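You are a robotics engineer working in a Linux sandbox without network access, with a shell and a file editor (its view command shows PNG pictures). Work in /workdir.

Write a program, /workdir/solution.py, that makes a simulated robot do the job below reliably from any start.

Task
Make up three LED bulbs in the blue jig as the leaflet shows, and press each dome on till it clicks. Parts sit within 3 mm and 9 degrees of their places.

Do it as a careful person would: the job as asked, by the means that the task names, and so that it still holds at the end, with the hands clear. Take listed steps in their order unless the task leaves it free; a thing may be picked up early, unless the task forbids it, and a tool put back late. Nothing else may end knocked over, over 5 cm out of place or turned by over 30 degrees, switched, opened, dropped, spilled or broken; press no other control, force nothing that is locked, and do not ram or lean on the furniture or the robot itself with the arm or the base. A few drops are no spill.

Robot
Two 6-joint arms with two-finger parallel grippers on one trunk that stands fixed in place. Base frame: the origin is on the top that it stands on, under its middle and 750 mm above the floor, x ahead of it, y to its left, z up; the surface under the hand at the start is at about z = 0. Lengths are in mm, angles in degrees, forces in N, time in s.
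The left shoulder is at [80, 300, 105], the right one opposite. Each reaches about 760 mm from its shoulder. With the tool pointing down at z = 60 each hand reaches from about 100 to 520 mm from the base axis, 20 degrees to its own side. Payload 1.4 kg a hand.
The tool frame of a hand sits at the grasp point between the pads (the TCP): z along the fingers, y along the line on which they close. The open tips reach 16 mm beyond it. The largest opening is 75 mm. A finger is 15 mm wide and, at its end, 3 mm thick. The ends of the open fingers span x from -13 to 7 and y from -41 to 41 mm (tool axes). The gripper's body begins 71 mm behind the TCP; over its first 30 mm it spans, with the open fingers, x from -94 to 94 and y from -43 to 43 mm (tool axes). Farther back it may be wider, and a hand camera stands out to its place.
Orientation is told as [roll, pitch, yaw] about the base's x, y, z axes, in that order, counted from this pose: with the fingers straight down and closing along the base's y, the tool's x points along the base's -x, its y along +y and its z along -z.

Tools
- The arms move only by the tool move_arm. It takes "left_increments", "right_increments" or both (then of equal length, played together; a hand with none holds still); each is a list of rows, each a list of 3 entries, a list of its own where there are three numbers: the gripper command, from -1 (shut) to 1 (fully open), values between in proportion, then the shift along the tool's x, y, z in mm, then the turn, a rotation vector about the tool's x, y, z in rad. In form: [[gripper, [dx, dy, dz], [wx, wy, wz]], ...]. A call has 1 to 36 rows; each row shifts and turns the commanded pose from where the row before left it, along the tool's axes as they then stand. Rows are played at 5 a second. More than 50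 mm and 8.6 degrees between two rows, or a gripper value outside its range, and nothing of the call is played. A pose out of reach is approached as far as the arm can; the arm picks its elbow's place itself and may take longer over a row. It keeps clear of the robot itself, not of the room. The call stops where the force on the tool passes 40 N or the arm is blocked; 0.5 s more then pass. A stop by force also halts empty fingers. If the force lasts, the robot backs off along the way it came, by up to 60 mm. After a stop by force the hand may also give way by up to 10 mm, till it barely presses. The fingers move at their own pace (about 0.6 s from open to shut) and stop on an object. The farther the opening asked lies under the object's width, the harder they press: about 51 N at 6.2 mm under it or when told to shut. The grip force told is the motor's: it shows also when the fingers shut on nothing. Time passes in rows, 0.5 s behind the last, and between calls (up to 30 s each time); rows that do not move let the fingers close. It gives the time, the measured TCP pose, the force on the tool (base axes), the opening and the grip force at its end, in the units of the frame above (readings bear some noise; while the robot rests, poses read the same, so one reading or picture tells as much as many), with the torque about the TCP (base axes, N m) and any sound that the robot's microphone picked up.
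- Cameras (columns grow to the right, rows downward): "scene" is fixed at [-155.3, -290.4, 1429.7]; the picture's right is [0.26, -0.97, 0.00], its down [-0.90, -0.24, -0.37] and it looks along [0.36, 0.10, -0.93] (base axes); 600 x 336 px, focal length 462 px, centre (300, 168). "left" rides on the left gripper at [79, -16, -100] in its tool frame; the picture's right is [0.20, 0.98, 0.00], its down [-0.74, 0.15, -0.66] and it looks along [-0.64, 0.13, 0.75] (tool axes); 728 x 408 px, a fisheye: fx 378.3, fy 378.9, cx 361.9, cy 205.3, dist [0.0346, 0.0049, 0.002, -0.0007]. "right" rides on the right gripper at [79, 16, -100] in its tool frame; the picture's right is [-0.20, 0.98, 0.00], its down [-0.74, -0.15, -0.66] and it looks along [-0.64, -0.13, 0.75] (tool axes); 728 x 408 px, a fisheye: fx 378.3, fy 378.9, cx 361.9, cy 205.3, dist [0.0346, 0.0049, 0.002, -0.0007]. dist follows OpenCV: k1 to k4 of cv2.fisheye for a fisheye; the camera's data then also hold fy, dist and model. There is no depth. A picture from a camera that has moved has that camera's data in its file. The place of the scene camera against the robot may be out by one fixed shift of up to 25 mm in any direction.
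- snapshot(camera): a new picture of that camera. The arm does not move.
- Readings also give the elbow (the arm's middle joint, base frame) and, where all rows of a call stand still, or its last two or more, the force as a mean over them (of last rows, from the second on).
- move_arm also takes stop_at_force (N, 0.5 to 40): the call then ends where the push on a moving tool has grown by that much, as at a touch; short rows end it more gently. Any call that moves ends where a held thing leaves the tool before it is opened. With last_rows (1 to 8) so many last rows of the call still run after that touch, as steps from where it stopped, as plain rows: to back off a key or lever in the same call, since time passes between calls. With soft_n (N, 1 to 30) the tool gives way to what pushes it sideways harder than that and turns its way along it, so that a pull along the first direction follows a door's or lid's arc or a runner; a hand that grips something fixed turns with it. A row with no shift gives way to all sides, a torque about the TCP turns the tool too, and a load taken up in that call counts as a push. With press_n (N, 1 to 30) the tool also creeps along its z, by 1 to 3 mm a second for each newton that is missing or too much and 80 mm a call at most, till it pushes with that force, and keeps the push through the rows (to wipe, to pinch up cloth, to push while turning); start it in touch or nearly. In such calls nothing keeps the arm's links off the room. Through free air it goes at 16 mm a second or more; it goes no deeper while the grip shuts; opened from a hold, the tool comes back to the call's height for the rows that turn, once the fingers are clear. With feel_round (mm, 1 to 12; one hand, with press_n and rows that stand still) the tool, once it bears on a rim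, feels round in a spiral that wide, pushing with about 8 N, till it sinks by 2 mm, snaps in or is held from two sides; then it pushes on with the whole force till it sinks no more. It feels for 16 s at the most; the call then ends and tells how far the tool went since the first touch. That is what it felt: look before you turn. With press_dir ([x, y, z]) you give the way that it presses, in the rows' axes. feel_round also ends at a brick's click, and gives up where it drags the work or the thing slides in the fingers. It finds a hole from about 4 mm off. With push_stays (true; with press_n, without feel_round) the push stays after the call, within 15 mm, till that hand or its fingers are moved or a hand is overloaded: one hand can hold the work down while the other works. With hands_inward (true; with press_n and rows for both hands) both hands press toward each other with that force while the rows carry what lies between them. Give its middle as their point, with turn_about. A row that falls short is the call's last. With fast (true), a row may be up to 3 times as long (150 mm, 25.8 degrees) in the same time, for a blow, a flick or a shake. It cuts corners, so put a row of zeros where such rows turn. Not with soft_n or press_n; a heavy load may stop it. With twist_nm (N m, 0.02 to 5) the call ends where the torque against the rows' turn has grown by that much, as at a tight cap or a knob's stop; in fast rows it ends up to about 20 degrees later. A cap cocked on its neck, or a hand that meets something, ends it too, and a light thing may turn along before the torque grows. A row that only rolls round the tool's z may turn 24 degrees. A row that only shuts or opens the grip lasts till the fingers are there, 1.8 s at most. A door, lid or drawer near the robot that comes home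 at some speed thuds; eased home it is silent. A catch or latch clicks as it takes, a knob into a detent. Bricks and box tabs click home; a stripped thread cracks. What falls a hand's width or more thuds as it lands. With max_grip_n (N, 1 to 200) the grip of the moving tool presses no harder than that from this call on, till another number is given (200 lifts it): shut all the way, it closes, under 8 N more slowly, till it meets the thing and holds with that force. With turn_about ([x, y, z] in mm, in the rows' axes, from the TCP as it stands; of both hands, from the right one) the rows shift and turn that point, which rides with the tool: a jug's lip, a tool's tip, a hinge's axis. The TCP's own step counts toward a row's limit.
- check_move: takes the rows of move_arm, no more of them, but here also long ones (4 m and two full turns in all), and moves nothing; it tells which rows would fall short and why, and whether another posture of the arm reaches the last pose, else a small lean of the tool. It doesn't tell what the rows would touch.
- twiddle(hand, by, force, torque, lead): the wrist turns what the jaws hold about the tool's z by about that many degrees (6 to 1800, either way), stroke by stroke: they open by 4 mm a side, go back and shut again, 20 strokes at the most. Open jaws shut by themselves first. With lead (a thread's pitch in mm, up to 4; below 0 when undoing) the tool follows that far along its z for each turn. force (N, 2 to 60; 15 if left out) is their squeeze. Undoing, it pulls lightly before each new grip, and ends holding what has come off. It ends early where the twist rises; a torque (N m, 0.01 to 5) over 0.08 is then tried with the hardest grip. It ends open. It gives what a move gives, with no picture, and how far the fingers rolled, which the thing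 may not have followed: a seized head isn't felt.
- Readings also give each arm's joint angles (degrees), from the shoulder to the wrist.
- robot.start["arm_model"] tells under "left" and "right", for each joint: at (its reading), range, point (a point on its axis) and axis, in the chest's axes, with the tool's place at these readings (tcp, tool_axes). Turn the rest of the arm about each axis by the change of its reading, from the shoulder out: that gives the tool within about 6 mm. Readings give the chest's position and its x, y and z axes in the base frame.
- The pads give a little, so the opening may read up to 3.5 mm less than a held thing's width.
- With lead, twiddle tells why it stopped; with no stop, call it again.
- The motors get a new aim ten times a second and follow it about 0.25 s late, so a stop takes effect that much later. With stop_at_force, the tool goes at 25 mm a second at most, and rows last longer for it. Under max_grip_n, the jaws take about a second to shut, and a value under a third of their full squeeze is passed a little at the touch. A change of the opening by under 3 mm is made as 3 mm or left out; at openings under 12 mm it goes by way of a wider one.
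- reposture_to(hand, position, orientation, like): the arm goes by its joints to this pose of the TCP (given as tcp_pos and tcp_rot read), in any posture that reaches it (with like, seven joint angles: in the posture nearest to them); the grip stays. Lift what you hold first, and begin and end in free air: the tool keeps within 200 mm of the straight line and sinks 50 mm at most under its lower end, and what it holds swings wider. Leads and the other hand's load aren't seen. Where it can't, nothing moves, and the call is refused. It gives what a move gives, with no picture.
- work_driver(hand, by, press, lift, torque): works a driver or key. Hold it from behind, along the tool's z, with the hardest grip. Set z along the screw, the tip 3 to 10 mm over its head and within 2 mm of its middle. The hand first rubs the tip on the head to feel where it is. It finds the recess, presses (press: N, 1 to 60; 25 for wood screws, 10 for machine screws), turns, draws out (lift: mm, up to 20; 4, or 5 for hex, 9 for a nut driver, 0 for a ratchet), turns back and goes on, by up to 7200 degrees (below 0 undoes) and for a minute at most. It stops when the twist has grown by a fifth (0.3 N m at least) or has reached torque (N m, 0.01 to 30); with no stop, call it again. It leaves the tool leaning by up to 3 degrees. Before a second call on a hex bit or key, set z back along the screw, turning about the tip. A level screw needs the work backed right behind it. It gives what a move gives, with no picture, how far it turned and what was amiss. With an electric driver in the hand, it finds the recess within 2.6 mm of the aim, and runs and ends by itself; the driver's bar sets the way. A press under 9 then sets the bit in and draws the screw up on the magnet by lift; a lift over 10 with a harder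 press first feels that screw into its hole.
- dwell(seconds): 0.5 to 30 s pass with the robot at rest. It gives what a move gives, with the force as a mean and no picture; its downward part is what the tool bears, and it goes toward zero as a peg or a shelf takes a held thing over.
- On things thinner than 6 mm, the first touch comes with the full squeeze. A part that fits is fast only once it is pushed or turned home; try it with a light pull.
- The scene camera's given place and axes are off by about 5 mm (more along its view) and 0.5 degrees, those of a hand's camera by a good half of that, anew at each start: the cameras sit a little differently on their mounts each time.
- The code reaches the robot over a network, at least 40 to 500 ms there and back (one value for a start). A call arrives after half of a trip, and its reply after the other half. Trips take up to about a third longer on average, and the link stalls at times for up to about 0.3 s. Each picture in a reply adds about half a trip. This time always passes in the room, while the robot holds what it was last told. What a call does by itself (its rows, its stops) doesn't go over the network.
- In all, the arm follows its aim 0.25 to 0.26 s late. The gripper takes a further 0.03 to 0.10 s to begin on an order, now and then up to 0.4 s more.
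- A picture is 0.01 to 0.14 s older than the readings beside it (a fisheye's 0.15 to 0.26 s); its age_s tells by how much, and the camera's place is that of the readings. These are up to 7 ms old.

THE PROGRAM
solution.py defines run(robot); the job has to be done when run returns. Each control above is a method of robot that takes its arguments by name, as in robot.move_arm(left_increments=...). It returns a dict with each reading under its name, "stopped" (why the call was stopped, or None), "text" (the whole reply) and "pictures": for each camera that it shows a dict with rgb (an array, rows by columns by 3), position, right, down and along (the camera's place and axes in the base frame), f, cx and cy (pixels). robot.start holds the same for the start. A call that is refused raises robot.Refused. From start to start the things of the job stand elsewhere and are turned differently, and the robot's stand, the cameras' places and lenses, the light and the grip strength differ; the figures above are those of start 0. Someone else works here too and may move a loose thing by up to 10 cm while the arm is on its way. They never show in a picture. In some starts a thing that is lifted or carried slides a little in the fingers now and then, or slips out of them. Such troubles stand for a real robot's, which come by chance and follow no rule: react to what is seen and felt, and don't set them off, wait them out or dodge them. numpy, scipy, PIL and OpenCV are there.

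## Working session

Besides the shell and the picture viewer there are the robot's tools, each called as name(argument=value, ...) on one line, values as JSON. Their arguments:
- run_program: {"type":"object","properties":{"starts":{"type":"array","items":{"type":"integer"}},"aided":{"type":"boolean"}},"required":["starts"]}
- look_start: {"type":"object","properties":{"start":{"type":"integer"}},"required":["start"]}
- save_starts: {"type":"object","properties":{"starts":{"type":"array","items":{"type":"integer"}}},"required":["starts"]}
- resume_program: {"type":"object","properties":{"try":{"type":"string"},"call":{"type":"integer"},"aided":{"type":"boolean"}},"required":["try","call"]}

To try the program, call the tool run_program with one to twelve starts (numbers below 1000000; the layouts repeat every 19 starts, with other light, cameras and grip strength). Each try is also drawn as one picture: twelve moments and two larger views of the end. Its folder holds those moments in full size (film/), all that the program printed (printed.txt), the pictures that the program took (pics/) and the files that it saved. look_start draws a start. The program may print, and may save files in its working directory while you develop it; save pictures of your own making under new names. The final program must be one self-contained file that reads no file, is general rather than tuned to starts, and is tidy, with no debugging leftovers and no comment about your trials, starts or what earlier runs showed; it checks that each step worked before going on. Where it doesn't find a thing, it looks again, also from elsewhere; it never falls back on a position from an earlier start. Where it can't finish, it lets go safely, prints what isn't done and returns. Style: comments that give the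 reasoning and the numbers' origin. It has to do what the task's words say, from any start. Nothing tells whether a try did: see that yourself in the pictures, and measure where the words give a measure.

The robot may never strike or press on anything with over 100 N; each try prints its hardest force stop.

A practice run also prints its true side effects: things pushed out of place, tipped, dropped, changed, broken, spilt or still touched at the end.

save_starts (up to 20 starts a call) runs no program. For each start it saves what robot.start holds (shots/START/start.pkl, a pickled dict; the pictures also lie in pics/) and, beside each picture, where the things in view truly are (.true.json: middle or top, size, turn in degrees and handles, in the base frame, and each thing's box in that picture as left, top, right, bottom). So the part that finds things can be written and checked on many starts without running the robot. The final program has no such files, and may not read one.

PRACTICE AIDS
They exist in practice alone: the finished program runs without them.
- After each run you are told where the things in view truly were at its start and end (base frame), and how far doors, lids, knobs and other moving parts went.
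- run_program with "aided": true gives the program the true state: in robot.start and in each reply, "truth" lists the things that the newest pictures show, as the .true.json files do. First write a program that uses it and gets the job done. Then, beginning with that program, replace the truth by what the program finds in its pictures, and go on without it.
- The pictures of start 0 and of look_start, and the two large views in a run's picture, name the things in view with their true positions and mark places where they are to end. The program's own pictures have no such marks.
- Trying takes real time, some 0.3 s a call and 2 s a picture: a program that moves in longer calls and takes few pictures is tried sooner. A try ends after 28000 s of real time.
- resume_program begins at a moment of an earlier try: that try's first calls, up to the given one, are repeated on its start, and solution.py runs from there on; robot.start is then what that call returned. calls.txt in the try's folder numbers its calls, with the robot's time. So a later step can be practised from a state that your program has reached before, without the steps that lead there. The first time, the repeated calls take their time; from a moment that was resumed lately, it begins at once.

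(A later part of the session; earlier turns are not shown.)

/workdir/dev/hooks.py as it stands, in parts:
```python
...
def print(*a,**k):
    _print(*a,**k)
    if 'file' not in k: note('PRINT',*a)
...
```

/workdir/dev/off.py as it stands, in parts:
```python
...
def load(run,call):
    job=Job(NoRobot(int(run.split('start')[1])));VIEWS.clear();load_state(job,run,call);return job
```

```bash
cd /workdir; cat src/d_shapes.py
```

```text
# ------------------------------------------------------------------ shapes

class Shape:
    """A turned part. Its outline runs from the axis at the bottom round the outside to the axis at the top."""

    CELL = 0.25  # mm per cell of the table of distances
    MARGIN = 80  # mm round the part that the table covers

    def __init__(self, name, outline, rings, walls, ball=None):
        """`rings` are the corners that show as edges, `walls` the sides that show in silhouette, `ball` (height, radius)."""
        self.name, self.outline, self.rings, self.walls, self.ball = name, np.array(outline, float), rings, walls, ball
        self.radius, self.height = self.outline.max(0)
        if ball:
            self.radius, self.height = ball[1], sum(ball)
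        cells = np.zeros((int((self.height + 2 * self.MARGIN) / self.CELL), int((self.radius + self.MARGIN) / self.CELL)), np.uint8)
        cv2.fillPoly(cells, [np.round((self.outline + [0, self.MARGIN]) / self.CELL).astype(np.int32)], 1)
        if ball:
            cv2.circle(cells, (0, round((ball[0] + self.MARGIN) / self.CELL)), round(ball[1] / self.CELL), 1, -1)
            cells[:round(self.MARGIN / self.CELL)] = 0
        self.table = self.CELL * (ndimage.distance_transform_edt(1 - cells) - ndimage.distance_transform_edt(cells))
        corners = [*self.outline[1:-1], *((self.outline[1:-2] + self.outline[2:-1]) / 2)]
        if ball:
            corners += [(ball[1] * np.cos(a), ball[0] + ball[1] * np.sin(a)) for a in (0, 0.5, 1, 1.5)]
        self.skin = np.array([r * level(a) + z * EZ for r, z in corners for a in range(0, 360, 30)])

    def distance(self, local):
        """Signed distance to the surface, and at least MARGIN where it is more."""
        row = np.clip((local[..., 2] + self.MARGIN) / self.CELL + 0.5, 0, self.table.shape[0] - 1)
        column = np.minimum(np.hypot(local[..., 0], local[..., 1]) / self.CELL + 0.5, self.table.shape[1] - 1)
        return self.table[row.astype(int), column.astype(int)]

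    def hides(self, points, eye):
        """Which points the part hides from the eye (both in its own frame)."""
        rays = unit(eye - points)
        nearest = np.sum(([0, 0, self.height / 2] - points) * rays, -1)
        half = np.hypot(self.radius, self.height / 2)
        along = np.maximum(nearest[:, None] + np.arange(-half, half, 1.5), 1.0)
        return (self.distance(points[:, None] + along[..., None] * rays[:, None]) < -0.45).any(1)

    def contour(self, eye, spacing):
        """Points and tangents of the edges that the eye sees (in the part's frame), about `spacing` mm apart."""
        points, tangents = [], []

        def circle(centre, radius, R=np.eye(3)):
            a = np.linspace(0, 2 * np.pi, max(int(2 * np.pi * radius / spacing), 12), endpoint=False)
            points.append(centre + radius * np.c_[np.cos(a), np.sin(a), 0 * a] @ R.T)
            tangents.append(np.c_[-np.sin(a), np.cos(a), 0 * a] @ R.T)

        for r, z in self.outline[self.rings]:
            circle(z * EZ, r)
        for k in self.walls:
            (r0, z0), (r1, z1) = self.outline[k:k + 2]
            cos = (r0 + (r1 - r0) / (z1 - z0) * (eye[2] - z0)) / (np.hypot(eye[0], eye[1]) + 1e-9)
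            for side in (1, -1) if abs(cos) < 1 else ():
                out = level(bearing(eye) + side * np.degrees(np.arccos(cos)))
                a, b = r0 * out + z0 * EZ, r1 * out + z1 * EZ
                points.append(np.linspace(a, b, int(np.linalg.norm(b - a) / spacing) + 3)[1:-1])
                tangents.append(np.tile(unit(b - a), (len(points[-1]), 1)))
        if self.ball:
            sight = eye - self.ball[0] * EZ
            sine = min(self.ball[1] / np.linalg.norm(sight), 0.99)
            circle(self.ball[0] * EZ + sight * sine ** 2, self.ball[1] * np.sqrt(1 - sine ** 2), between(EZ, unit(sight)))
        points, tangents = np.vstack(points), np.vstack(tangents)
        seen = ~self.hides(points, eye) & (self.distance(points) < 0.6)
        return points[seen], tangents[seen]


# Outlines as (radius, height) in mm, measured from close pictures of the parts.
HOUSING = Shape("housing", [(0, 0), (11, 0), (11, 24), (13.6, 24), (27.7, 56), (27.7, 66), (26.5, 66), (26, 60.5), (23.4, 60.6),
                            (22.5, 53), (18.6, 53), (16.2, 39.5), (0, 39)], [1, 3, 5, 6, 8, 9, 10, 11], [1, 3, 4])
DRIVER = Shape("driver board", [(0, 0), (15.6, 0), (15.6, 1.2), (4.8, 1.6), (4.8, 27.3), (0, 27.3)], [2, 4], [3])
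PLATE = Shape("lamp plate", [(0, 0), (22, 0), (22, 1.4), (8.9, 1.8), (9, 11.7), (5.5, 11.9), (5.5, 0.5), (0, 0.5)], [2, 4, 5], [3])
DOME = Shape("dome", [(0, 0), (25, 0), (25, 3.8), (0, 3.8)], [1], [], ball=(18.2, 28.4))
HOLDER = Shape("holder", [(0, 0), (21.8, 0), (21.9, 7.5), (16.4, 8.3), (16.4, 26), (14, 26), (11.4, 24.5), (11.5, 8), (0, 8)],
               [1, 2, 3, 4, 6], [1, 3])
CUP = Shape("cup", [(0, 0), (19, 0), (19, 25), (14, 25), (14, 0.5), (0, 0.5)], [2, 3], [1])
PEDESTAL = Shape("pedestal", [(0, 0), (13, 0), (13, 8), (0, 8)], [2], [1])
PARTS = (HOUSING, DRIVER, PLATE, DOME)  # in the leaflet's order


class Thing:
    """A shape at a pose; once it has been found, also how surely, and the views that show it there."""

    def __init__(self, shape, T):
        self.shape, self.T, self.sure, self.views = shape, T, 0.0, []

    @property
    def axis(self):
        return self.T[:3, 2]

    @property
    def tilt(self):
        return angle(self.axis, EZ)

    @property
    def middle(self):
        return self.at(self.shape.height / 2)

    def at(self, height):
        return self.T[:3, 3] + height * self.axis

    def distance(self, points):
        return self.shape.distance(apply(inverse(self.T), points))

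    def hides(self, points, eye):
        back = inverse(self.T)
        return self.shape.hides(apply(back, points), apply(back, eye))

    def contour(self, view, pixels_apart=4.0):
        spacing = pixels_apart * np.linalg.norm(self.middle - view.eye) / view.focal[0]
        points, tangents = self.shape.contour(apply(inverse(self.T), view.eye), spacing)
        return apply(self.T, points), tangents @ self.T[:3, :3].T


# ------------------------------------------------------------ edge fitting

class Trace:
    """A thing's edges as one picture should show them."""

    def __init__(self, thing, view, others):
        points, tangents = thing.contour(view)
        uv = view.project(points)
        seen = view.inside(uv) & (sample(view.hand_mask(), uv) == 0)
        for other in others:
            if np.any(seen) and angle(other.middle - view.eye, thing.middle - view.eye) < 45:
                seen[seen] = ~other.hides(points[seen], view.eye)
        self.view, self.share, self.points, self.uv = view, np.mean(seen) if len(seen) else 0.0, points[seen], uv[seen]
        along = unit(view.project(self.points + 0.1 * tangents[seen]) - self.uv)
        self.across = np.c_[-along[:, 1], along[:, 0]]
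        # How many pixels each edge moves across itself when the thing is nudged.
        shift = np.stack([np.sum((view.project(self.points + 0.1 * e) - self.uv) * self.across, 1) / 0.1 for e in np.eye(3)], 1)
        self.slopes = np.c_[shift, np.radians(np.cross(self.points - thing.middle, shift))]

    def strength(self, offsets):
        """Contrast of like-running edges at these pixel offsets across each edge, from 0 (none) toward 1."""
        steep = sample(self.view.steepness(), self.uv[:, None] + offsets[..., None] * self.across[:, None])
        x, y = self.across.T
        contrast = np.sqrt(np.maximum(steep[..., 0] * (x * x - y * y)[:, None] + steep[..., 1] * (2 * x * y)[:, None], 0))
        return contrast / (contrast + 0.05 * (40 + steep[:, steep.shape[1] // 2, 2:]))

    def edges(self, reach):
        """Offset of the likeliest edge within `reach` pixels of each point, and its strength."""
        offsets = np.arange(-np.ceil(reach) - 1, np.ceil(reach) + 2)
        s = self.strength(offsets[None])
        peaks = np.where((s[:, 1:-1] >= s[:, :-2]) & (s[:, 1:-1] > s[:, 2:]), s[:, 1:-1], 0)
        k, n = np.argmax(peaks ** 2 * np.exp(-(offsets[1:-1] / reach) ** 2), 1), np.arange(len(s))
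        a, b, c = (s[n, k + i] / (1 - s[n, k + i]) for i in range(3))
        return offsets[k + 1] + np.clip((a - c) / (2 * np.minimum(a - 2 * b + c, -1e-9)), -0.5, 0.5), peaks[n, k]


def traces(thing, views, others):
    found = [Trace(thing, view, others) for view in views if view.shows(thing.middle, -40)]
    return [trace for trace in found if len(trace.uv) >= 8]


def move_thing(thing, by):
    thing.T = shifted(turned(thing.T, rotation(np.radians(by[3:])), thing.middle), by[:3])


def fit(thing, views, freedom, others=(), reaches=(6, 4, 3, 2, 1.5), axes=np.eye(3)):
    """Moves a thing onto its edges in these views. `freedom` is how far it may be off along (mm) and about (degrees) the axes."""
    both = np.kron(np.eye(2), axes)
    prior, moved = both @ np.diag(np.maximum(freedom, 1e-3) ** -2.0) @ both.T, np.zeros(6)
    for reach in reaches:
        found = traces(thing, views, others)
        if not found:
            return
        offsets, strength = np.hstack([trace.edges(reach) for trace in found])
        J, step = np.vstack([trace.slopes for trace in found]), np.zeros(6)
        for _ in range(4):
            weighted = J.T * strength ** 2 / ((reach / 3) ** 2 + (offsets - J @ step) ** 2)
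            step = np.linalg.solve(weighted @ J + prior, weighted @ offsets - prior @ moved)
        move_thing(thing, step)
        moved += step


def support(thing, views, others=()):
    """For each view that shows enough of the thing: the share of its edges that the picture bears out."""
    shares = []
    for trace in traces(thing, views, others):
        if trace.share > 0.4:
            offsets, strength = trace.edges(2)
            shares.append(np.mean(np.clip((strength - 0.25) / 0.25, 0, 1) * (abs(offsets) < 1.2)))
    return shares
```

```bash
cd /workdir; cut -c1-190 runs/028_start1/log.txt | sed -n '1,400p' | grep -v '    reach' | tail -n +1 | awk 'NR<=12 || NR>=95'
```

```text
[52 v24] calibrated [-0.32  0.33  0.74  1.22  0.7  -0.51  0.09 -2.58  0.25  0.16 -0.72  0.   -2.87  1.61 -8.69 -0.41  0.04  0.18] [ 1.61  1.12  0.72  0.38  3.68 -3.63 -0.09  2.58 -3.57  0.08
[52 v24] found ho [450. 194.  46.] t1 0.91 ho [227. 148.  45.] t0 0.56 dr [352. 231.  26.] t0 0.85 dr [337. -64.  26.] t0 0.85 la [ 252. -377.   26.] t1 0.83 la [ 253. -452.   26.] t1 0.82 l
[52 v24] CHECKPOINT 52 cpu 59 sim 108.7
[54 v25] spot driver board [259.54 -91.44  22.  ]
[56 v26] spot driver board [334.54 -91.44  22.  ]
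[59 v27] spot driver board [259.54 -16.44  22.  ]
[62 v28] spot driver board [184.54 -91.44  22.  ]
[64 v29] spot driver board [ 259.54 -166.44   22.  ]
[67 v30] spot driver board [ 230.05 -146.71   22.  ]
[69 v31] spot driver board [229.04 -36.72  22.  ]
[71 v32] spot driver board [ 340.05 -145.7    22.  ]
[74 v33] spot driver board [339.03 -35.7   22.  ]
[257 v81] gap 9.0 9.6 [ 0.2  -0.18  0.45 -0.09  0.1  -0.03]
[260 v82] held [ 0.2   0.32  0.3  -0.13 -0.49  0.05] [0.93 0.85 0.85 0.85 0.85 0.85 0.85 0.2  0.85 0.12]
[260 v82]   nest [ 0.82 -0.25] [0.73]
[262 v82]   push 0.0 [-0.17 -0.59 27.61 -0.12 -0.06 -0.14]
[263 v82]   push 0.0 [ 0.14 -0.84 20.5  -0.12 -0.07  0.06]
[264 v82]   push 0.0 [ 0.43 -0.69 12.81 -0.12 -0.07  0.06]
[265 v82]   push 0.0 [-0.09 -0.51  5.42 -0.04 -0.01 -0.14]
[266 v82]   push 0.0 [ 0.95 -1.6  -0.34 -0.46 -0.27 -0.05]
[270 v83] inspect driver board 0.69 0.69 0.73
[270 v83] CHECKPOINT 270 cpu 131 sim None
[270 v83] PLAN driver board left 10.19 lean 30 h 18.0 [336.63 -63.67  25.52] 0.06 -> [259.51 -91.43  80.  ] 0.0
[272 v84] take driver board left 30 [336.63 -63.67  25.52] 0.06 [-0.18 -0.11 -0.16 -1.6   0.55  0.  ] 0.79
[276 v84] gap 8.9 9.6 [ 0.38 -0.39 -1.09 -0.02 -0.09 -0.05]
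[279 v85] held [-0.79  0.15 -0.12 -0.23 -0.65  0.13] [0.79 0.72 0.74 0.72 0.33 0.48 0.32 0.19 0.21 0.28]
[279 v85]   nest [ 0.27 -0.71] [0.78]
[281 v85]   push 0.0 [-0.19  0.75 24.75 -0.09  0.04 -0.  ]
[282 v85]   push 0.0 [ 0.25 -0.21 16.73 -0.19  0.05 -0.1 ]
[283 v85]   push 0.0 [-0.01  1.19  7.18  0.21  0.22 -0.  ]
[284 v85]   push 0.0 [ 0.77 -0.28  0.13 -0.29  0.13  0.05]
[285 v85]   push 0.0 [ 0.69 -0.15 -0.19 -0.48 -0.13 -0.  ]
[289 v86] inspect driver board 0.55 1.59 0.13
[289 v86] CHECKPOINT 289 cpu 133 sim None
[289 v86] PLAN driver board left 33.78 lean -20 h 18.0 [147.68 270.4   25.1 ] 3.98 -> [384.08 -40.29  12.  ] 0.0
[291 v87] take driver board left -20 [147.68 270.4   25.1 ] 3.98 [ 0.41 -2.   -0.46 -1.24  0.43  0.04] 0.7
[295 v87] gap 8.8 9.6 [ 0.2  -0.16  0.88 -0.27  0.03  0.03]
[298 v88] held [ -0.29   0.52   0.38  -0.08 -11.47  -0.04] [0.08 0.   0.   0.   0.   0.   0.   0.   0.65 0.  ]
[304 v89] spot driver board [384.02 -40.29  27.04]
[304 v89] CHECKPOINT 304 cpu 142 sim None
[306 v90] spot driver board [384.02 -40.29  22.  ]
[308 v91] spot driver board [459.02 -40.29  22.  ]
[311 v92] spot driver board [384.02  34.71  22.  ]
[313 v93] spot driver board [309.02 -40.29  22.  ]
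[315 v94] spot driver board [ 384.02 -115.29   22.  ] [384. -40.  26.] t1 0.58
[320 v96] confirm driver board 0.77 [383.7  -40.29  25.7 ] 0.17
[320 v96] PLAN driver board right 4.78 lean 10 h 18.0 [383.7  -40.29  25.7 ] 0.17 -> [ 260.44 -186.62   80.  ] 0.0
[323 v97] take driver board right 10 [383.7  -40.29  25.7 ] 0.17 [ 0.15  0.16 -0.32  0.04  0.43  0.  ] 0.7
[328 v97] gap 8.7 9.6 [ 0.29 -0.54 -0.58 -0.05  0.11 -0.01]
[331 v98] held [-0.2  -0.03  0.07  0.11 -1.02 -0.02] [0.95 0.87 0.87 0.87 0.87 0.87 0.15 0.87 0.87 0.17]
[331 v98]   nest [-0.48  0.45] [0.66]
[333 v98]   push 0.0 [-1.23  0.13 23.08 -0.08  0.27  0.08]
[334 v98]   push 0.0 [-0.35 -0.81 14.51 -0.12  0.14 -0.04]
[335 v98]   push 0.0 [-0.17 -0.25  5.47  0.05  0.23 -0.01]
[336 v98]   push 0.0 [ 0.84  0.06 -0.34  0.23 -0.35 -0.01]
[340 v99] inspect driver board 0.59 0.14 0.39
[340 v99] CHECKPOINT 340 cpu 148 sim None
[340 v99] PLAN lamp plate right 1.58 lean 20 h 9.3 [ 252.74 -451.92   26.09] 1.23 -> [259.51 -91.43  93.  ] 0.0
[342 v100] take lamp plate right 20 [ 252.74 -451.92   26.09] 1.23 [-0.04 -0.04 -0.07  0.75 -0.09  0.  ] 0.7
[346 v100] gap 16.0 18.0 [ 0.74 -0.51  1.1   0.04 -0.12 -0.14]
[349 v101] held [ 0.57 -0.17  0.31  0.11 -1.02 -0.04] [0.84 0.74 0.74 0.42 0.74 0.74 0.75 0.17 0.13 0.31]
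[349 v101]   nest [ 0.41 -0.34] [0.69]
[351 v101]   push 0.0 [ 0.11  0.47 11.75  0.07  0.19 -0.01]
[352 v101]   push 0.0 [ 2.69  1.23  6.41  0.44 -0.82 -0.02]
[353 v101]   push 0.0 [ 4.5   1.86  5.64  0.75 -1.47 -0.07]
[354 v101]   push 1.5 [ 4.81  2.    5.25  0.88 -1.75  0.  ]
[355 v101]   push 2.5 [ 4.52  2.38  4.3   0.89 -1.49 -0.14]
[356 v101]   push 4.0 [ 4.17  1.92  3.86  1.03 -1.35 -0.07]
[358 v102] held [-0.19  0.18 -0.55  0.05 -2.96 -0.02] [0.88 0.83 0.83 0.31 0.83 0.83 0.53 0.19 0.16 0.14]
[358 v102]   nest [-0.44  0.33] [0.69]
[360 v102]   push 0.0 [ 0.73  0.29 12.68  0.    0.1  -0.19]
[361 v102]   push 0.0 [ 2.53  1.96  6.14  0.51 -0.63  0.1 ]
[362 v102]   push 0.0 [ 4.12  2.39  4.63  0.9  -1.22 -0.01]
[363 v102]   push 1.5 [ 4.12  2.07  4.04  0.91 -1.24 -0.21]
[364 v102]   push 2.5 [ 3.89  2.21  4.01  1.03 -1.37 -0.  ]
[365 v102]   push 4.0 [ 4.14  1.81  4.04  1.02 -1.5   0.07]
[367 v103] held [-0.47 -0.08  0.1   0.1  -3.17 -0.03] [0.83 0.78 0.78 0.41 0.78 0.79 0.78 0.12 0.2  0.24]
[367 v103]   nest [-0.02 -0.07] [0.72]
[369 v103]   push 0.0 [ 0.92 -0.3  10.24 -0.02  0.1  -0.08]
[370 v103]   push 0.0 [ 4.    2.12  5.39  0.69 -1.    0.1 ]
[371 v103]   push 0.0 [ 4.81  1.77  4.64  1.16 -1.38  0.04]
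[372 v103]   push 1.5 [ 4.38  1.71  4.05  1.03 -1.23  0.04]
[373 v103]   push 2.5 [ 4.38  1.86  3.97  0.89 -1.23  0.01]
[374 v103]   push 4.0 [ 4.14  1.44  3.83  1.16 -1.38  0.04]
[375 v103] PRINT Setback: the lamp plate did not go in
[378 v104] held [-0.17  0.21 -0.15  0.14 -2.41 -0.03] [0.88 0.76 0.76 0.4  0.76 0.76 0.5  0.21 0.22 0.15]
[384 v105] spot lamp plate [ 253.06 -451.79   26.45] [ 254. -452.   26.] t0 0.77
[388 v107] confirm lamp plate 0.79 [ 253.69 -451.83   25.99] 0.07
[388 v107] PLAN lamp plate right 2.41 lean 10 h 9.3 [ 253.69 -451.83   25.99] 0.07 -> [ 260.44 -186.62   93.  ] 0.0
[390 v108] take lamp plate right 10 [ 253.69 -451.83   25.99] 0.07 [ 0.1  -0.28 -0.32 -0.02 -0.09 -0.  ] 0.76
[394 v108] gap 16.8 18.0 [-0.25 -0.37 -0.29 -0.02  0.08 -0.22]
[397 v109] held [ 0.47 -0.06 -0.27  0.07 -0.28 -0.01] [0.83 0.75 0.75 0.75 0.75 0.75 0.75 0.17 0.17 0.24]
[397 v109]   nest [-0.62  0.17] [0.7]
[399 v109]   push 0.0 [ 0.24 -0.51 11.48 -0.03  0.02  0.01]
[400 v109]   push 0.0 [ 3.77  0.12  6.45  0.02 -0.97 -0.04]
[401 v109]   push 0.0 [ 4.9  -0.08  5.    0.02 -1.85  0.19]
[402 v109]   push 1.5 [-1.32 -0.05  0.41  0.15 -0.14 -0.07]
[406 v110] inspect lamp plate 0.62 0.78 0.64
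[406 v110] CHECKPOINT 406 cpu 152 sim None
[406 v110] PLAN lamp plate right 3.08 lean 20 h 9.3 [ 252.08 -376.9    26.01] 1.14 -> [258.68   3.72  93.  ] 0.0
[408 v111] take lamp plate right 20 [ 252.08 -376.9    26.01] 1.14 [-0.19  0.19  0.23  0.67  0.09  0.  ] 0.68
[412 v111] gap 17.0 18.0 [ 1.    0.51  0.26  0.09  0.   -0.  ]
[415 v112] held [ 0.18 -0.08  0.55  0.11 -0.95 -0.04] [0.81 0.71 0.72 0.48 0.71 0.73 0.41 0.15 0.16 0.11]
[415 v112]   nest [0.6  0.72] [0.63]
[417 v112]   push 0.0 [-0.35 -0.13 13.04  0.01 -0.04 -0.01]
[418 v112]   push 0.0 [ 1.29  2.09  7.05  0.41 -0.65  0.31]
[419 v112]   push 0.0 [ 2.63  2.79  5.22  1.08 -1.08  0.33]
[420 v112]   push 1.5 [ 2.13  2.3   3.97  0.98 -1.26  0.16]
[421 v112]   push 2.5 [-0.98  0.11 -0.1   0.41 -0.32  0.21]
[425 v113] inspect lamp plate 0.56 1.15 2.45
[425 v113] CHECKPOINT 425 cpu 153 sim None
[425 v113] PLAN lamp plate right 3.58 lean 20 h 9.3 [ 251.45 -301.84   26.01] 0.53 -> [259.51 -91.43  93.  ] 0.0
[427 v114] take lamp plate right 20 [ 251.45 -301.84   26.01] 0.53 [-0.23 -0.02  0.24  0.16 -0.17  0.  ] 0.67
[431 v114] gap 16.3 18.0 [ 0.56  0.18  0.17  0.16 -0.01 -0.08]
[434 v115] held [ 0.2   0.   -0.06 -0.11 -0.11  0.04] [0.84 0.75 0.59 0.43 0.75 0.75 0.33 0.21 0.21 0.14]
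[434 v115]   nest [-0.04 -0.03] [0.7]
[436 v115]   push 0.0 [ 0.32  0.13 15.17 -0.01  0.04  0.06]
[437 v115]   push 0.0 [ 0.34 -0.07  7.8  -0.08 -0.09 -0.06]
[438 v115]   push 0.0 [ 3.85  3.34  4.98  1.1  -1.2  -0.21]
[439 v115]   push 1.5 [ 4.24  3.4   4.06  1.35 -1.46 -0.24]
[440 v115]   push 2.5 [ 4.12  3.56  3.61  1.53 -1.42 -0.17]
[441 v115]   push 4.0 [ 3.3   4.38  3.45  1.6  -1.3   0.05]
[443 v116] held [-0.06  0.05 -0.24 -0.07 -1.78  0.02] [0.85 0.76 0.62 0.44 0.77 0.42 0.48 0.26 0.22 0.2 ]
[443 v116]   nest [-0.09 -0.24] [0.69]
[445 v116]   push 0.0 [-0.24  0.64 10.65  0.03  0.12 -0.01]
[446 v116]   push 0.0 [ 2.73  4.08  5.15  0.88 -0.74  0.02]
[447 v116]   push 0.0 [ 3.78  4.57  4.09  1.47 -1.24 -0.12]
[448 v116]   push 1.5 [ 3.98  4.86  3.73  1.77 -1.28 -0.03]
[449 v116]   push 2.5 [ 4.28  4.63  3.56  1.68 -1.3  -0.15]
[450 v116]   push 4.0 [ 4.35  4.22  3.41  1.66 -1.72 -0.17]
[452 v117] held [-0.22  0.    0.03 -0.12 -1.14  0.04] [0.87 0.77 0.78 0.48 0.77 0.28 0.45 0.19 0.24 0.21]
[452 v117]   nest [0.05 0.13] [0.68]
[454 v117]   push 0.0 [-0.63 -0.23 11.9  -0.06  0.1   0.15]
[455 v117]   push 0.0 [ 1.52  2.22  5.69  0.63 -0.39  0.02]
[456 v117]   push 0.0 [ 3.77  4.37  4.21  1.34 -0.96  0.  ]
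[457 v117]   push 1.5 [ 3.9   4.75  3.78  1.61 -1.34 -0.13]
[458 v117]   push 2.5 [ 4.2   4.62  3.61  1.51 -1.35 -0.05]
[459 v117]   push 4.0 [ 4.09  4.65  3.59  1.6  -1.32 -0.03]
[460 v117] PRINT Setback: the lamp plate did not go in
[463 v118] held [-0.22  0.15  0.16 -0.03 -0.78  0.01] [0.84 0.82 0.82 0.44 0.82 0.29 0.43 0.23 0.15 0.16]
[469 v119] spot lamp plate [ 251.2  -301.46   25.84] [ 251. -301.   27.] t0 0.74
[473 v121] confirm lamp plate 0.81 [ 251.19 -300.91   25.96] 0.79
[473 v121] PLAN lamp plate right 4.82 lean 20 h 9.3 [ 251.19 -300.91   25.96] 0.79 -> [259.51 -91.43  93.  ] 0.0
[475 v122] take lamp plate right 20 [ 251.19 -300.91   25.96] 0.79 [-0.06 -0.13 -0.04  0.5   0.14  0.01] 0.69
[479 v122] gap 16.9 18.0 [-0.02 -0.87 -0.49 -0.17 -0.01 -0.02]
[482 v123] held [ 0.36  0.07 -0.13  0.12 -0.52 -0.04] [0.85 0.76 0.76 0.43 0.76 0.74 0.49 0.18 0.14 0.16]
[482 v123]   nest [-0.1  -0.29] [0.62]
[484 v123]   push 0.0 [-0.46 -0.19 13.05 -0.12  0.14 -0.05]
[485 v123]   push 0.0 [-0.29  0.06  4.93 -0.03  0.11 -0.05]
[486 v123]   push 0.0 [-0.01  0.35  0.72  0.23 -0.08 -0.08]
[490 v124] inspect lamp plate 0.56 0.65 0.84
[490 v124] CHECKPOINT 490 cpu 157 sim None
[490 v124] PLAN dome right 1.32 lean 20 h 16.0 [ 334.99 -525.07   35.54] 2.84 -> [ 260.44 -186.62  100.  ] 0.0
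[492 v125] take dome right 20 [ 334.99 -525.07   35.54] 2.84 [-0.34 -0.13 -0.03 -0.76  0.61 -0.03] 0.6
[496 v125] gap 55.6 56.4 [ 0.37 -0.14  0.4   0.09 -0.04 -0.  ]
[499 v126] held [ 0.03  0.11  1.33  0.04  0.02 -0.01] [0.68 0.6  0.57 0.63 0.59 0.45 0.63 0.25 0.29 0.19]
[499 v126]   nest [-0.37  0.57] [0.64]
[501 v126]   push 0.0 [-0.53  0.14  3.63  0.09 -0.02  0.18]
[502 v126]   push 0.0 [ 1.14  0.87  1.09  0.58 -0.8   0.03]
[503 v126]   press 5 [-0.23 -0.16 -0.05 -0.05  0.05  0.07] False
[504 v126]   press 8 [-0.57 -0.12 -0.27 -0.11  0.09  0.13] False
[505 v126]   press 11 [-1.03 -0.41 -0.9  -0.25  0.13  0.13] False
[506 v126]   press 14 [-1.14 -0.48 -1.17 -0.3   0.22  0.13] False
[507 v126] KEY heard snap
[507 v126]   press 17 [-2.31 -1.28 -2.71 -0.5   0.49  0.2 ] True
[512 v127] inspect dome 0.74 1.23 0.31
[512 v127] CHECKPOINT 512 cpu 158 sim None
[512 v127] PLAN dome right 1.38 lean 20 h 16.0 [ 335.67 -336.18   35.53] 1.45 -> [258.68   3.72 100.  ] 0.0
[514 v128] take dome right 20 [ 335.67 -336.18   35.53] 1.45 [-0.57  0.03  0.05 -0.64  0.16 -0.01] 0.61
[518 v128] gap 55.7 56.4 [ 0.53  1.03 -0.52  0.21 -0.07  0.18]
[521 v129] held [-0.26 -0.24  0.63  0.03  0.09 -0.01] [0.58 0.55 0.38 0.56 0.55 0.27 0.56 0.23 0.2  0.21]
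[521 v129]   nest [0.69 0.93] [0.6]
[525 v129]   push 0.0 [ 2.6   3.9   5.93  0.94 -0.97  0.01]
[526 v129]   push 0.0 [ 4.17  4.33  4.98  1.25 -1.39  0.05]
[527 v129]   push 1.5 [ 4.09  4.42  4.65  1.47 -1.43 -0.01]
[528 v129]   push 2.5 [ 4.16  3.73  4.48  1.49 -1.54  0.16]
[529 v129]   push 4.0 [ 1.59  2.56  4.07  1.27 -0.84  0.02]
[531 v130] held [ 0.06  0.21  0.01  0.01 -0.04 -0.  ] [0.6  0.53 0.51 0.54 0.23 0.3  0.39 0.24 0.2  0.21]
[531 v130]   nest [-0.27 -0.45] [0.63]
[533 v130]   push 0.0 [ 1.95  1.79  4.62  0.51 -0.4  -0.2 ]
[534 v130]   push 0.0 [ 1.29  1.4   3.91  1.02 -0.85  0.08]
[535 v130]   push 1.5 [ 1.33  1.18  3.7   1.   -0.72  0.02]
[536 v130]   push 2.5 [ 1.87  0.95  3.63  0.95 -0.81 -0.22]
[537 v130]   push 4.0 [ 1.76  1.97  3.68  1.16 -0.83  0.12]
[539 v131] held [-0.15 -0.02 -0.14  0.03 -0.04 -0.01] [0.64 0.56 0.54 0.57 0.26 0.28 0.29 0.25 0.27 0.28]
[539 v131]   nest [-0.17  0.3 ] [0.62]
[541 v131]   push 0.0 [ 1.01  1.71  4.14  0.51 -0.32  0.07]
[542 v131]   push 0.0 [ 0.94  1.72  3.51  1.07 -0.59 -0.08]
[543 v131]   push 1.5 [ 0.52  2.24  3.58  1.32 -0.75  0.03]
[544 v131]   push 2.5 [ 1.31  2.7   3.68  1.39 -0.8   0.14]
[545 v131]   push 4.0 [ 2.28  4.72  3.77  1.85 -1.23 -0.08]
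[546 v131] PRINT Setback: the dome did not go in
[549 v132] held [-0.08  0.02  0.12  0.01 -0.04 -0.01] [0.84 0.76 0.74 0.76 0.37 0.41 0.76 0.42 0.19 0.29]
[555 v133] spot dome [ 335.72 -335.51   35.4 ] [ 335. -334.   36.] t0 0.60
[559 v135] confirm dome 0.7 [ 335.43 -334.41   35.47] 0.44
[559 v135] PLAN dome right 2.87 lean 20 h 16.0 [ 335.43 -334.41   35.47] 0.44 -> [258.68   3.72 100.  ] 0.0
[561 v136] take dome right 20 [ 335.43 -334.41   35.47] 0.44 [-0.44 -0.12  0.33  0.06 -0.22 -0.  ] 0.72
[565 v136] gap 55.0 56.4 [-0.08  0.17 -0.09  0.14  0.04 -0.21]
[568 v137] held [-0.48  0.02  0.77 -0.02  0.06  0.01] [0.72 0.66 0.65 0.68 0.26 0.33 0.32 0.2  0.17 0.22]
[568 v137]   nest [0.4  0.14] [0.66]
[570 v137]   push 0.0 [-1.07 -0.34  2.19 -0.13 -0.05  0.03]
[571 v137]   push 0.0 [-0.62  0.83  1.23  0.46 -0.41  0.27]
[572 v137]   press 5 [-0.1  -0.2  -0.14 -0.05  0.02  0.03] False
[573 v137]   press 8 [-0.37 -0.69 -0.86 -0.28  0.16  0.04] False
[574 v137]   press 11 [-0.79 -0.84 -1.36 -0.34  0.19  0.12] False
[575 v137]   press 14 [-1.63 -0.46 -1.87 -0.44  0.27  0.29] False
[576 v137] KEY heard snap
[576 v137]   press 17 [-2.42 -0.86 -3.23 -0.79  0.45  0.36] True
[581 v138] inspect dome 0.73 1.09 1.55
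[581 v138] CHECKPOINT 581 cpu 162 sim None
[581 v138] PLAN dome right 3.66 lean 20 h 16.0 [ 422.58 -179.32   35.56] 1.38 -> [259.51 -91.43 100.  ] 0.0
[583 v139] take dome right 20 [ 422.58 -179.32   35.56] 1.38 [-0.6  -0.47  0.23  0.19  0.08  0.  ] 0.7
[590 v139] gap 55.4 56.4 [-1.43 -0.79 -2.25 -0.09  0.29 -0.04]
[593 v140] held [-0.72 -0.05  0.69 -0.01  0.14  0.  ] [0.75 0.68 0.57 0.7  0.22 0.36 0.32 0.22 0.15 0.25]
[593 v140]   nest [0.24 0.14] [0.61]
[595 v140]   push 0.0 [-0.16 -0.41  6.08  0.16 -0.27  0.03]
[596 v140]   push 0.0 [ 0.31  0.25  1.45  0.54 -0.41 -0.06]
[597 v140]   push 0.0 [-0.29  1.05  1.12  0.8  -0.6  -0.  ]
[598 v140]   press 5 [-0.19 -0.22 -0.19 -0.05  0.03  0.04] False
[599 v140]   press 8 [-0.47 -0.65 -0.8  -0.15  0.09  0.02] False
[600 v140]   press 11 [-1.03 -1.29 -1.32 -0.12  0.02  0.08] False
[601 v140]   press 14 [-1.26 -1.71 -1.72 -0.06 -0.12  0.07] False
[602 v140] KEY heard snap
[602 v140]   press 17 [-1.85 -2.66 -3.19 -0.24 -0.04  0.04] True
[607 v141] inspect dome 0.77 1.68 0.81
[607 v141] CHECKPOINT 607 cpu 163 sim None
```

```bash
cd /workdir; cat dev/off.py dev/show.py; python3 - <<'E'
import pickle,numpy as np
D=pickle.load(open('runs/028_start1/views.pkl','rb'))
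v=D['views'][0]
print(v['truth'][0] if v['truth'] else None)
last={}
for i,v in enumerate(D['views'][:62]):
    for t in v['truth'] or []:
        n=t.get('name')
        if 'housing' in n or 'driver' in n:
            p=tuple(np.round(t.get('middle',t.get('top'))))
            if last.get(n)!=p: print(i,v['call'],v['hand'],n,p,{k:t[k] for k in t if k not in('name','middle','box','size')})
            last[n]=p
E
```

```text
"""offline job from a checkpoint: job=load('025_start0',349)"""
exec(open('/workdir/dev/lib.py').read())
import os,re;os.chdir('/tmp')
exec(open("/workdir/dev/hooks.py").read());print=_print;note=lambda *a:_print(*a)
class NoRobot:
    Refused=Exception
    def __init__(s,n): s.start=pickle.load(open('/workdir/shots/%d/start.pkl'%(n%19),'rb'))
def load(run,call):
    job=Job(NoRobot(int(run.split('start')[1])));VIEWS.clear();load_state(job,run,call);return job
"""show.py run i j k ... : views with the fitted things drawn (c = crop round the last fit)"""
exec(open('/workdir/dev/lib.py').read())
SH={s.name:s for s in (*PARTS,HOLDER,CUP,PEDESTAL)}
run=sorted(glob.glob('/workdir/runs/%s*'%sys.argv[1]))[-1].split('/')[-1];V,cal,D=views_of(run);ims=[];crop='c' in sys.argv;raw='r' in sys.argv
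for i in [int(a) for a in sys.argv[2:] if a.lstrip('-').isdigit()]:
    v=V[i];M=D['views'][i].get('marks',[]);last={n:Thing(SH[n],T) for n,T in M}
    marks=[] if raw else [(Trace(t,v,[o for o in last.values() if o is not t]).uv,c) for t,c in zip(last.values(),[(255,0,0),(0,0,255),(0,200,0),(255,0,255)]*9)]
    if crop and last:
        t=list(last.values())[0];ims.append(zoom(v,v.project(t.middle),1.7*max(np.hypot(t.shape.radius,t.shape.height/2),28)*378/np.linalg.norm(t.middle-v.eye),330,marks,i))
    else: ims.append(zoom(v,size=500,marks=marks,label=i))
tile(ims,3 if crop else 2)
{'name': 'bulb housing', 'centre': [234.0, 149.0, 45.0], 'size': [56.0, 56.0, 66.0], 'yaw': 82.0, 'tilt': 0, 'foot_top_z': [12.0, 78.0]}AttributeError: 'NoneType' object has no attribute 'rint'

The above exception was the direct cause of the following exception:

Traceback (most recent call last):
  File "<stdin>", line 10, in <module>
TypeError: loop of ufunc does not support argument 0 of type NoneType which has no callable rint method
```

```bash
cd /workdir; cut -c1-400 runs/028_start1/log.txt | grep -v '    reach' | sed -n '2p;13,94p' | cut -c1-330 | grep -v 'push\|spot driver board \[[^]]*\]$'
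```

```text
[52 v24] found ho [450. 194.  46.] t1 0.91 ho [227. 148.  45.] t0 0.56 dr [352. 231.  26.] t0 0.85 dr [337. -64.  26.] t0 0.85 la [ 252. -377.   26.] t1 0.83 la [ 253. -452.   26.] t1 0.82 la [ 251. -302.   26.] t0 0.82 do [ 336. -336.   36.] t1 0.79 do [ 423. -179.   36.] t1 0.76 do [ 335. -525.   36.] t2 0.76 ho [331. 408.  19
[106 v47] spot driver board [227.01 183.27  22.  ] [148. 269.  26.] t0 0.80
[110 v49] confirm driver board 0.75 [147.68 270.4   25.1 ] 3.98
[110 v49] pins -66.01 0.71
[110 v49] PLAN housing left 3.38 lean 20 h 56.0 [449.78 194.25  45.56] 1.44 -> [258.68   3.72  40.  ] 0.0
[113 v50] take housing left 20 [449.78 194.25  45.56] 1.44 [-0.94 -0.16 -0.03 -0.49  1.37  0.  ] 0.77
[120 v50] gap 54.1 55.6 [-0.41  0.23 -2.34  0.1   0.36 -0.11]
[123 v51] held [-0.47  0.49 -0.41 -0.15 -0.14  0.05] [0.9  0.81 0.82 0.25 0.44 0.76 0.38 0.22 0.27 0.28]
[123 v51]   nest [-0.1   0.24] [0.9]
[132 v52] inspect housing 0.83 1.07 0.35
[132 v52] CHECKPOINT 132 cpu 92 sim None
[132 v52] pins 84.0 0.26
[132 v52] PLAN housing left 2.04 lean 20 h 56.0 [227.47 148.07  45.25] 0.69 -> [259.51 -91.43  40.  ] 0.0
[134 v53] take housing left 20 [227.47 148.07  45.25] 0.69 [-1.63  0.94 -0.14  0.67  0.14  0.  ] 0.0
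[139 v55] confirm housing 0.0 [226.11 143.12  45.98] 3.48
[139 v55] PRINT Setback: the housing is not where it was
[143 v56] spot housing [227.47 148.07  22.  ] [189. 195.  31.] t73 0.91
[148 v58] confirm housing 0.92 [188.45 195.02  31.57] 73.71
[148 v58] PLAN housing left 2.4 lean 80 h 11.0 [330.71 408.08  19.36] 73.11 -> [176.34 -61.49  23.19] 74.0
[150 v59] take housing left 80 [330.71 408.08  19.36] 73.11 [-0.05 -0.36  0.29  0.03  0.05 -0.13] 0.8
[154 v59] gap 22.6 22.0 [ 0.95 -0.22  1.01  0.05 -0.23  0.16]
[157 v60] held [-0.74 -0.17 -1.06  0.01  0.6  -0.04] [0.08 0.   0.   0.   0.   0.   0.   0.   0.   0.  ]
[164 v61] spot housing [184.47 -92.12  32.71] [187. -97.  31.] t72 0.89
[169 v63] confirm housing 0.88 [187.07 -97.2   31.39] 73.57
[169 v63] CHECKPOINT 169 cpu 107 sim None
[169 v63] PLAN housing left 16.79 lean 60 h 56.0 [188.45 195.02  31.57] 73.71 -> [ 185.47 -192.13   12.  ] 0.0
[172 v64] take housing left 60 [188.45 195.02  31.57] 73.71 [ 0.29 -0.6   0.58 -1.04 -0.88 -0.49] 1.08
[176 v64] gap 54.0 55.6 [-0.67 -0.6   0.05 -0.2  -0.11 -0.11]
[179 v65] held [-0.13  1.08  1.74 -0.4  -0.72  0.7 ] [1.04 0.99 0.5  0.58 0.99 0.99 0.99 0.17 0.13 0.49]
[185 v66] spot housing [ 186.09 -194.04   46.96] [ 187. -195.   46.] t0 0.93 [ 194. -240.   45.] t4 0.59 [ 223. -165.   31.] t66 0.87
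[190 v68] confirm housing 0.78 [ 185.63 -194.29   44.7 ] 0.51
[190 v68] CHECKPOINT 190 cpu 116 sim None
[190 v68] pins 51.02 0.19
[192 v69] pins 51.02 0.4
[192 v69] PLAN housing right 2.32 lean 10 h 56.0 [ 185.63 -194.29   44.7 ] 0.51 -> [259.51 -91.43  40.  ] 0.0
[194 v70] take housing right 10 [ 185.63 -194.29   44.7 ] 0.51 [-0.18  0.17 -0.17  0.32  0.4  -0.  ] 0.72
[198 v70] gap 54.3 55.6 [-0.35 -0.29 -0.65  0.08  0.01 -0.21]
[201 v71] held [-0.45  0.18 -0.32 -0.04 -0.3   0.01] [0.85 0.77 0.28 0.21 0.45 0.42 0.32 0.2  0.28 0.25]
[201 v71]   nest [-0.06 -0.03] [0.85]
[210 v72] inspect housing 0.7 0.39 0.17
[210 v72] CHECKPOINT 210 cpu 119 sim None
[210 v72] PLAN housing right 13.45 lean 50 h 56.0 [187.07 -97.2   31.39] 73.57 -> [ 345.46 -190.65   12.  ] 0.0
[212 v73] take housing right 50 [187.07 -97.2   31.39] 73.57 [ 0.1  -0.24  0.15  0.1   0.05  0.07] 0.89
[217 v73] gap 53.8 55.6 [-0.6   0.07 -0.14 -0.03 -0.04  0.02]
[220 v74] held [ 0.58  0.16  0.08 -0.04  0.77  0.04] [1.03 0.94 0.41 0.33 0.95 0.74 0.93 0.08 0.22 0.16]
[226 v75] spot housing [ 347.09 -189.45   45.58] [ 348. -189.   45.] t1 0.80
[231 v77] confirm housing 0.78 [ 346.95 -189.45   44.89] 0.63
[231 v77] CHECKPOINT 231 cpu 129 sim None
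[231 v77] pins -63.09 0.3
[231 v77] PLAN housing right 4.24 lean 20 h 56.0 [ 346.95 -189.45   44.89] 0.63 -> [ 260.44 -186.62   40.  ] 0.0
[234 v78] take housing right 20 [ 346.95 -189.45   44.89] 0.63 [ 0.29  0.43 -0.62  0.54  0.05  0.  ] 0.69
[238 v78] gap 54.0 55.6 [ 0.17  0.05  0.54  0.02 -0.2  -0.04]
[241 v79] held [ 0.23  0.12 -0.03  0.    0.39 -0.  ] [0.92 0.83 0.24 0.67 0.44 0.76 0.29 0.26 0.22 0.29]
[241 v79]   nest [-0.33  0.12] [0.86]
[250 v80] inspect housing 0.72 0.72 0.49
[250 v80] CHECKPOINT 250 cpu 130 sim None
[250 v80] PLAN driver board left 3.44 lean 20 h 18.0 [352.21 230.62  25.64] 0.32 -> [258.68   3.72  80.  ] 0.0
[253 v81] take driver board left 20 [352.21 230.62  25.64] 0.32 [ 0.39 -0.05 -0.41 -0.4  -1.78 -0.01] 0.84
```

```bash
cd /workdir; python3 - <<'E'
import pickle,numpy as np
D=pickle.load(open('runs/028_start1/views.pkl','rb'))
for i,v in enumerate(D['views'][:58]):
    s=[(t['centre'],t.get('tilt')) for t in v['truth'] or [] if 'housing' in t['name'] and t['centre'][0]<300 and t['centre'][1]>0]
    d=[(t['centre'],t.get('tilt')) for t in v['truth'] or [] if 'driver' in t['name'] and t['centre'][0]<200]
    print(i,v['call'],v['hand'],v['T'][:3,3].round(),s,d)
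E
python3 - <<'E'
import json
for c in ('scene','left'):
  for t in json.load(open('/workdir/shots/1/pics/000_%s.true.json'%c)): print(c,{k:t[k] for k in t if k in('name','centre','tilt','yaw')}) if isinstance(t,dict) else print(t)
E
```

```text
0 2 right [ 262. -431.  237.] [([234.0, 149.0, 45.0], 0)] [([156.0, 270.0, 26.0], 0)]
1 4 right [ 183. -445.  236.] [([234.0, 149.0, 45.0], 0)] [([156.0, 270.0, 26.0], 0)]
2 6 right [ 193. -495.  250.] [([234.0, 149.0, 45.0], 0)] [([156.0, 270.0, 26.0], 0)]
3 8 right [ 228. -289.  242.] [([234.0, 149.0, 45.0], 0)] [([156.0, 270.0, 26.0], 0)]
4 10 right [ 129. -292.  242.] [([234.0, 149.0, 45.0], 0)] [([156.0, 270.0, 26.0], 0)]
5 12 right [ 218. -377.  251.] [([234.0, 149.0, 45.0], 0)] [([156.0, 270.0, 26.0], 0)]
6 14 right [ 268. -329.  220.] [([234.0, 149.0, 45.0], 0)] [([156.0, 270.0, 26.0], 0)]
7 16 right [ 225. -104.  236.] [([234.0, 149.0, 45.0], 0)] [([156.0, 270.0, 26.0], 0)]
8 18 right [ 105. -165.  236.] [([234.0, 149.0, 45.0], 0)] [([156.0, 270.0, 26.0], 0)]
9 20 right [ 177. -105.  242.] [([234.0, 149.0, 45.0], 0)] [([156.0, 270.0, 26.0], 0)]
10 22 right [227. -96. 237.] [([234.0, 149.0, 45.0], 0)] [([156.0, 270.0, 26.0], 0)]
11 24 right [288. -28. 213.] [([234.0, 149.0, 45.0], 0)] [([156.0, 270.0, 26.0], 0)]
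12 26 right [ 180. -159.  180.] [([234.0, 149.0, 45.0], 0)] [([156.0, 270.0, 26.0], 0)]
13 28 right [ 327. -157.  227.] [([234.0, 149.0, 45.0], 0)] [([156.0, 270.0, 26.0], 0)]
14 31 left [231. 278. 249.] [([234.0, 149.0, 45.0], 0)] [([156.0, 270.0, 26.0], 0)]
15 33 left [128. 282. 251.] [([234.0, 149.0, 45.0], 0)] [([156.0, 270.0, 26.0], 0)]
16 35 left [204. 378. 252.] [([234.0, 149.0, 45.0], 0)] [([156.0, 270.0, 26.0], 0)]
17 37 left [255. 332. 223.] [([234.0, 149.0, 45.0], 0)] [([156.0, 270.0, 26.0], 0)]
18 39 left [238. 105. 248.] [([196.0, 196.0, 32.0], 74)] [([156.0, 270.0, 26.0], 0)]
19 41 left [102. 160. 247.] [([196.0, 196.0, 32.0], 74)] [([156.0, 270.0, 26.0], 0)]
20 43 left [174. 105. 251.] [([196.0, 196.0, 32.0], 74)] [([156.0, 270.0, 26.0], 0)]
21 45 left [227.  93. 246.] [([196.0, 196.0, 32.0], 74)] [([156.0, 270.0, 26.0], 0)]
22 47 left [297.  27. 224.] [([196.0, 196.0, 32.0], 74)] [([156.0, 270.0, 26.0], 0)]
23 49 left [178. 152. 191.] [([196.0, 196.0, 32.0], 74)] [([156.0, 270.0, 26.0], 0)]
24 51 left [338. 156. 239.] [([196.0, 196.0, 32.0], 74)] [([156.0, 270.0, 26.0], 0)]
25 54 right [ 118. -156.  245.] [([196.0, 196.0, 32.0], 74)] [([156.0, 270.0, 26.0], 0)]
26 56 right [ 190. -154.  244.] [([196.0, 196.0, 32.0], 74)] [([156.0, 270.0, 26.0], 0)]
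27 59 left [162. 114. 249.] [([196.0, 196.0, 32.0], 74)] [([156.0, 270.0, 26.0], 0)]
28 62 right [  -1. -180.  201.] [([196.0, 196.0, 32.0], 74)] [([156.0, 270.0, 26.0], 0)]
29 64 right [ 116. -228.  242.] [([196.0, 196.0, 32.0], 74)] [([156.0, 270.0, 26.0], 0)]
30 67 left [110.  27. 201.] [([196.0, 196.0, 32.0], 74)] [([156.0, 270.0, 26.0], 0)]
31 69 left [315. 155. 199.] [([196.0, 196.0, 32.0], 74)] [([156.0, 270.0, 26.0], 0)]
32 71 left [218.  30. 200.] [([196.0, 196.0, 32.0], 74)] [([156.0, 270.0, 26.0], 0)]
33 74 right [ 220. -208.  200.] [([196.0, 196.0, 32.0], 74)] [([156.0, 270.0, 26.0], 0)]
34 76 right [ -33. -265.  170.] [([196.0, 196.0, 32.0], 74)] [([156.0, 270.0, 26.0], 0)]
35 79 left [209.  48. 201.] [([196.0, 196.0, 32.0], 74)] [([156.0, 270.0, 26.0], 0)]
36 81 left [210. -47. 200.] [([196.0, 196.0, 32.0], 74)] [([156.0, 270.0, 26.0], 0)]
37 83 left [105. 245. 200.] [([196.0, 196.0, 32.0], 74)] [([156.0, 270.0, 26.0], 0)]
38 86 right [ 196. -318.  247.] [([196.0, 196.0, 32.0], 74)] [([156.0, 270.0, 26.0], 0)]
39 88 right [ 220. -102.  198.] [([196.0, 196.0, 32.0], 74)] [([156.0, 270.0, 26.0], 0)]
40 90 right [ 331. -314.  197.] [([196.0, 196.0, 32.0], 74)] [([156.0, 270.0, 26.0], 0)]
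41 93 left [325. 139. 201.] [([196.0, 196.0, 32.0], 74)] [([156.0, 270.0, 26.0], 0)]
42 95 left [231. -31. 144.] [([196.0, 196.0, 32.0], 74)] [([156.0, 270.0, 26.0], 0)]
43 97 left [ 56. 142. 280.] [([196.0, 196.0, 32.0], 74)] [([156.0, 270.0, 26.0], 0)]
44 99 left [305. -48. 142.] [([196.0, 196.0, 32.0], 74)] [([156.0, 270.0, 26.0], 0)]
45 101 left [261. 159. 198.] [([196.0, 196.0, 32.0], 74)] [([156.0, 270.0, 26.0], 0)]
46 104 right [ 109. -274.  245.] [([196.0, 196.0, 32.0], 74)] [([156.0, 270.0, 26.0], 0)]
47 106 right [109.   8. 200.] [([196.0, 196.0, 32.0], 74)] [([156.0, 270.0, 26.0], 0)]
48 108 right [133.  30. 130.] [([196.0, 196.0, 32.0], 74)] [([156.0, 270.0, 26.0], 0)]
49 110 right [132.  30. 128.] [([196.0, 196.0, 32.0], 74)] [([156.0, 270.0, 26.0], 0)]
50 113 left [322. 220. 191.] [([196.0, 196.0, 32.0], 74)] [([156.0, 270.0, 26.0], 0)]
51 123 left [162.  73. 210.] [([196.0, 196.0, 32.0], 74), ([265.0, 5.0, 110.0], 1)] [([156.0, 270.0, 26.0], 0)]
52 132 left [158.  77. 216.] [([196.0, 196.0, 32.0], 74), ([264.0, 5.0, 73.0], 0)] [([156.0, 270.0, 26.0], 0)]
53 134 left [158. 252. 191.] [([196.0, 196.0, 32.0], 74), ([264.0, 5.0, 73.0], 0)] [([156.0, 270.0, 26.0], 0)]
54 136 left [ 93. 203. 219.] [([196.0, 196.0, 32.0], 74), ([264.0, 5.0, 73.0], 0)] [([156.0, 270.0, 26.0], 0)]
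55 139 right [122.  -5. 180.] [([196.0, 196.0, 32.0], 74), ([264.0, 5.0, 73.0], 0)] [([156.0, 270.0, 26.0], 0)]
56 143 right [315. -40. 199.] [([196.0, 196.0, 32.0], 74), ([264.0, 5.0, 73.0], 0)] [([156.0, 270.0, 26.0], 0)]
57 145 right [175.  12. 159.] [([196.0, 196.0, 32.0], 74), ([264.0, 5.0, 73.0], 0)] [([156.0, 270.0, 26.0], 0)]
time_s
things
time_s
things
```

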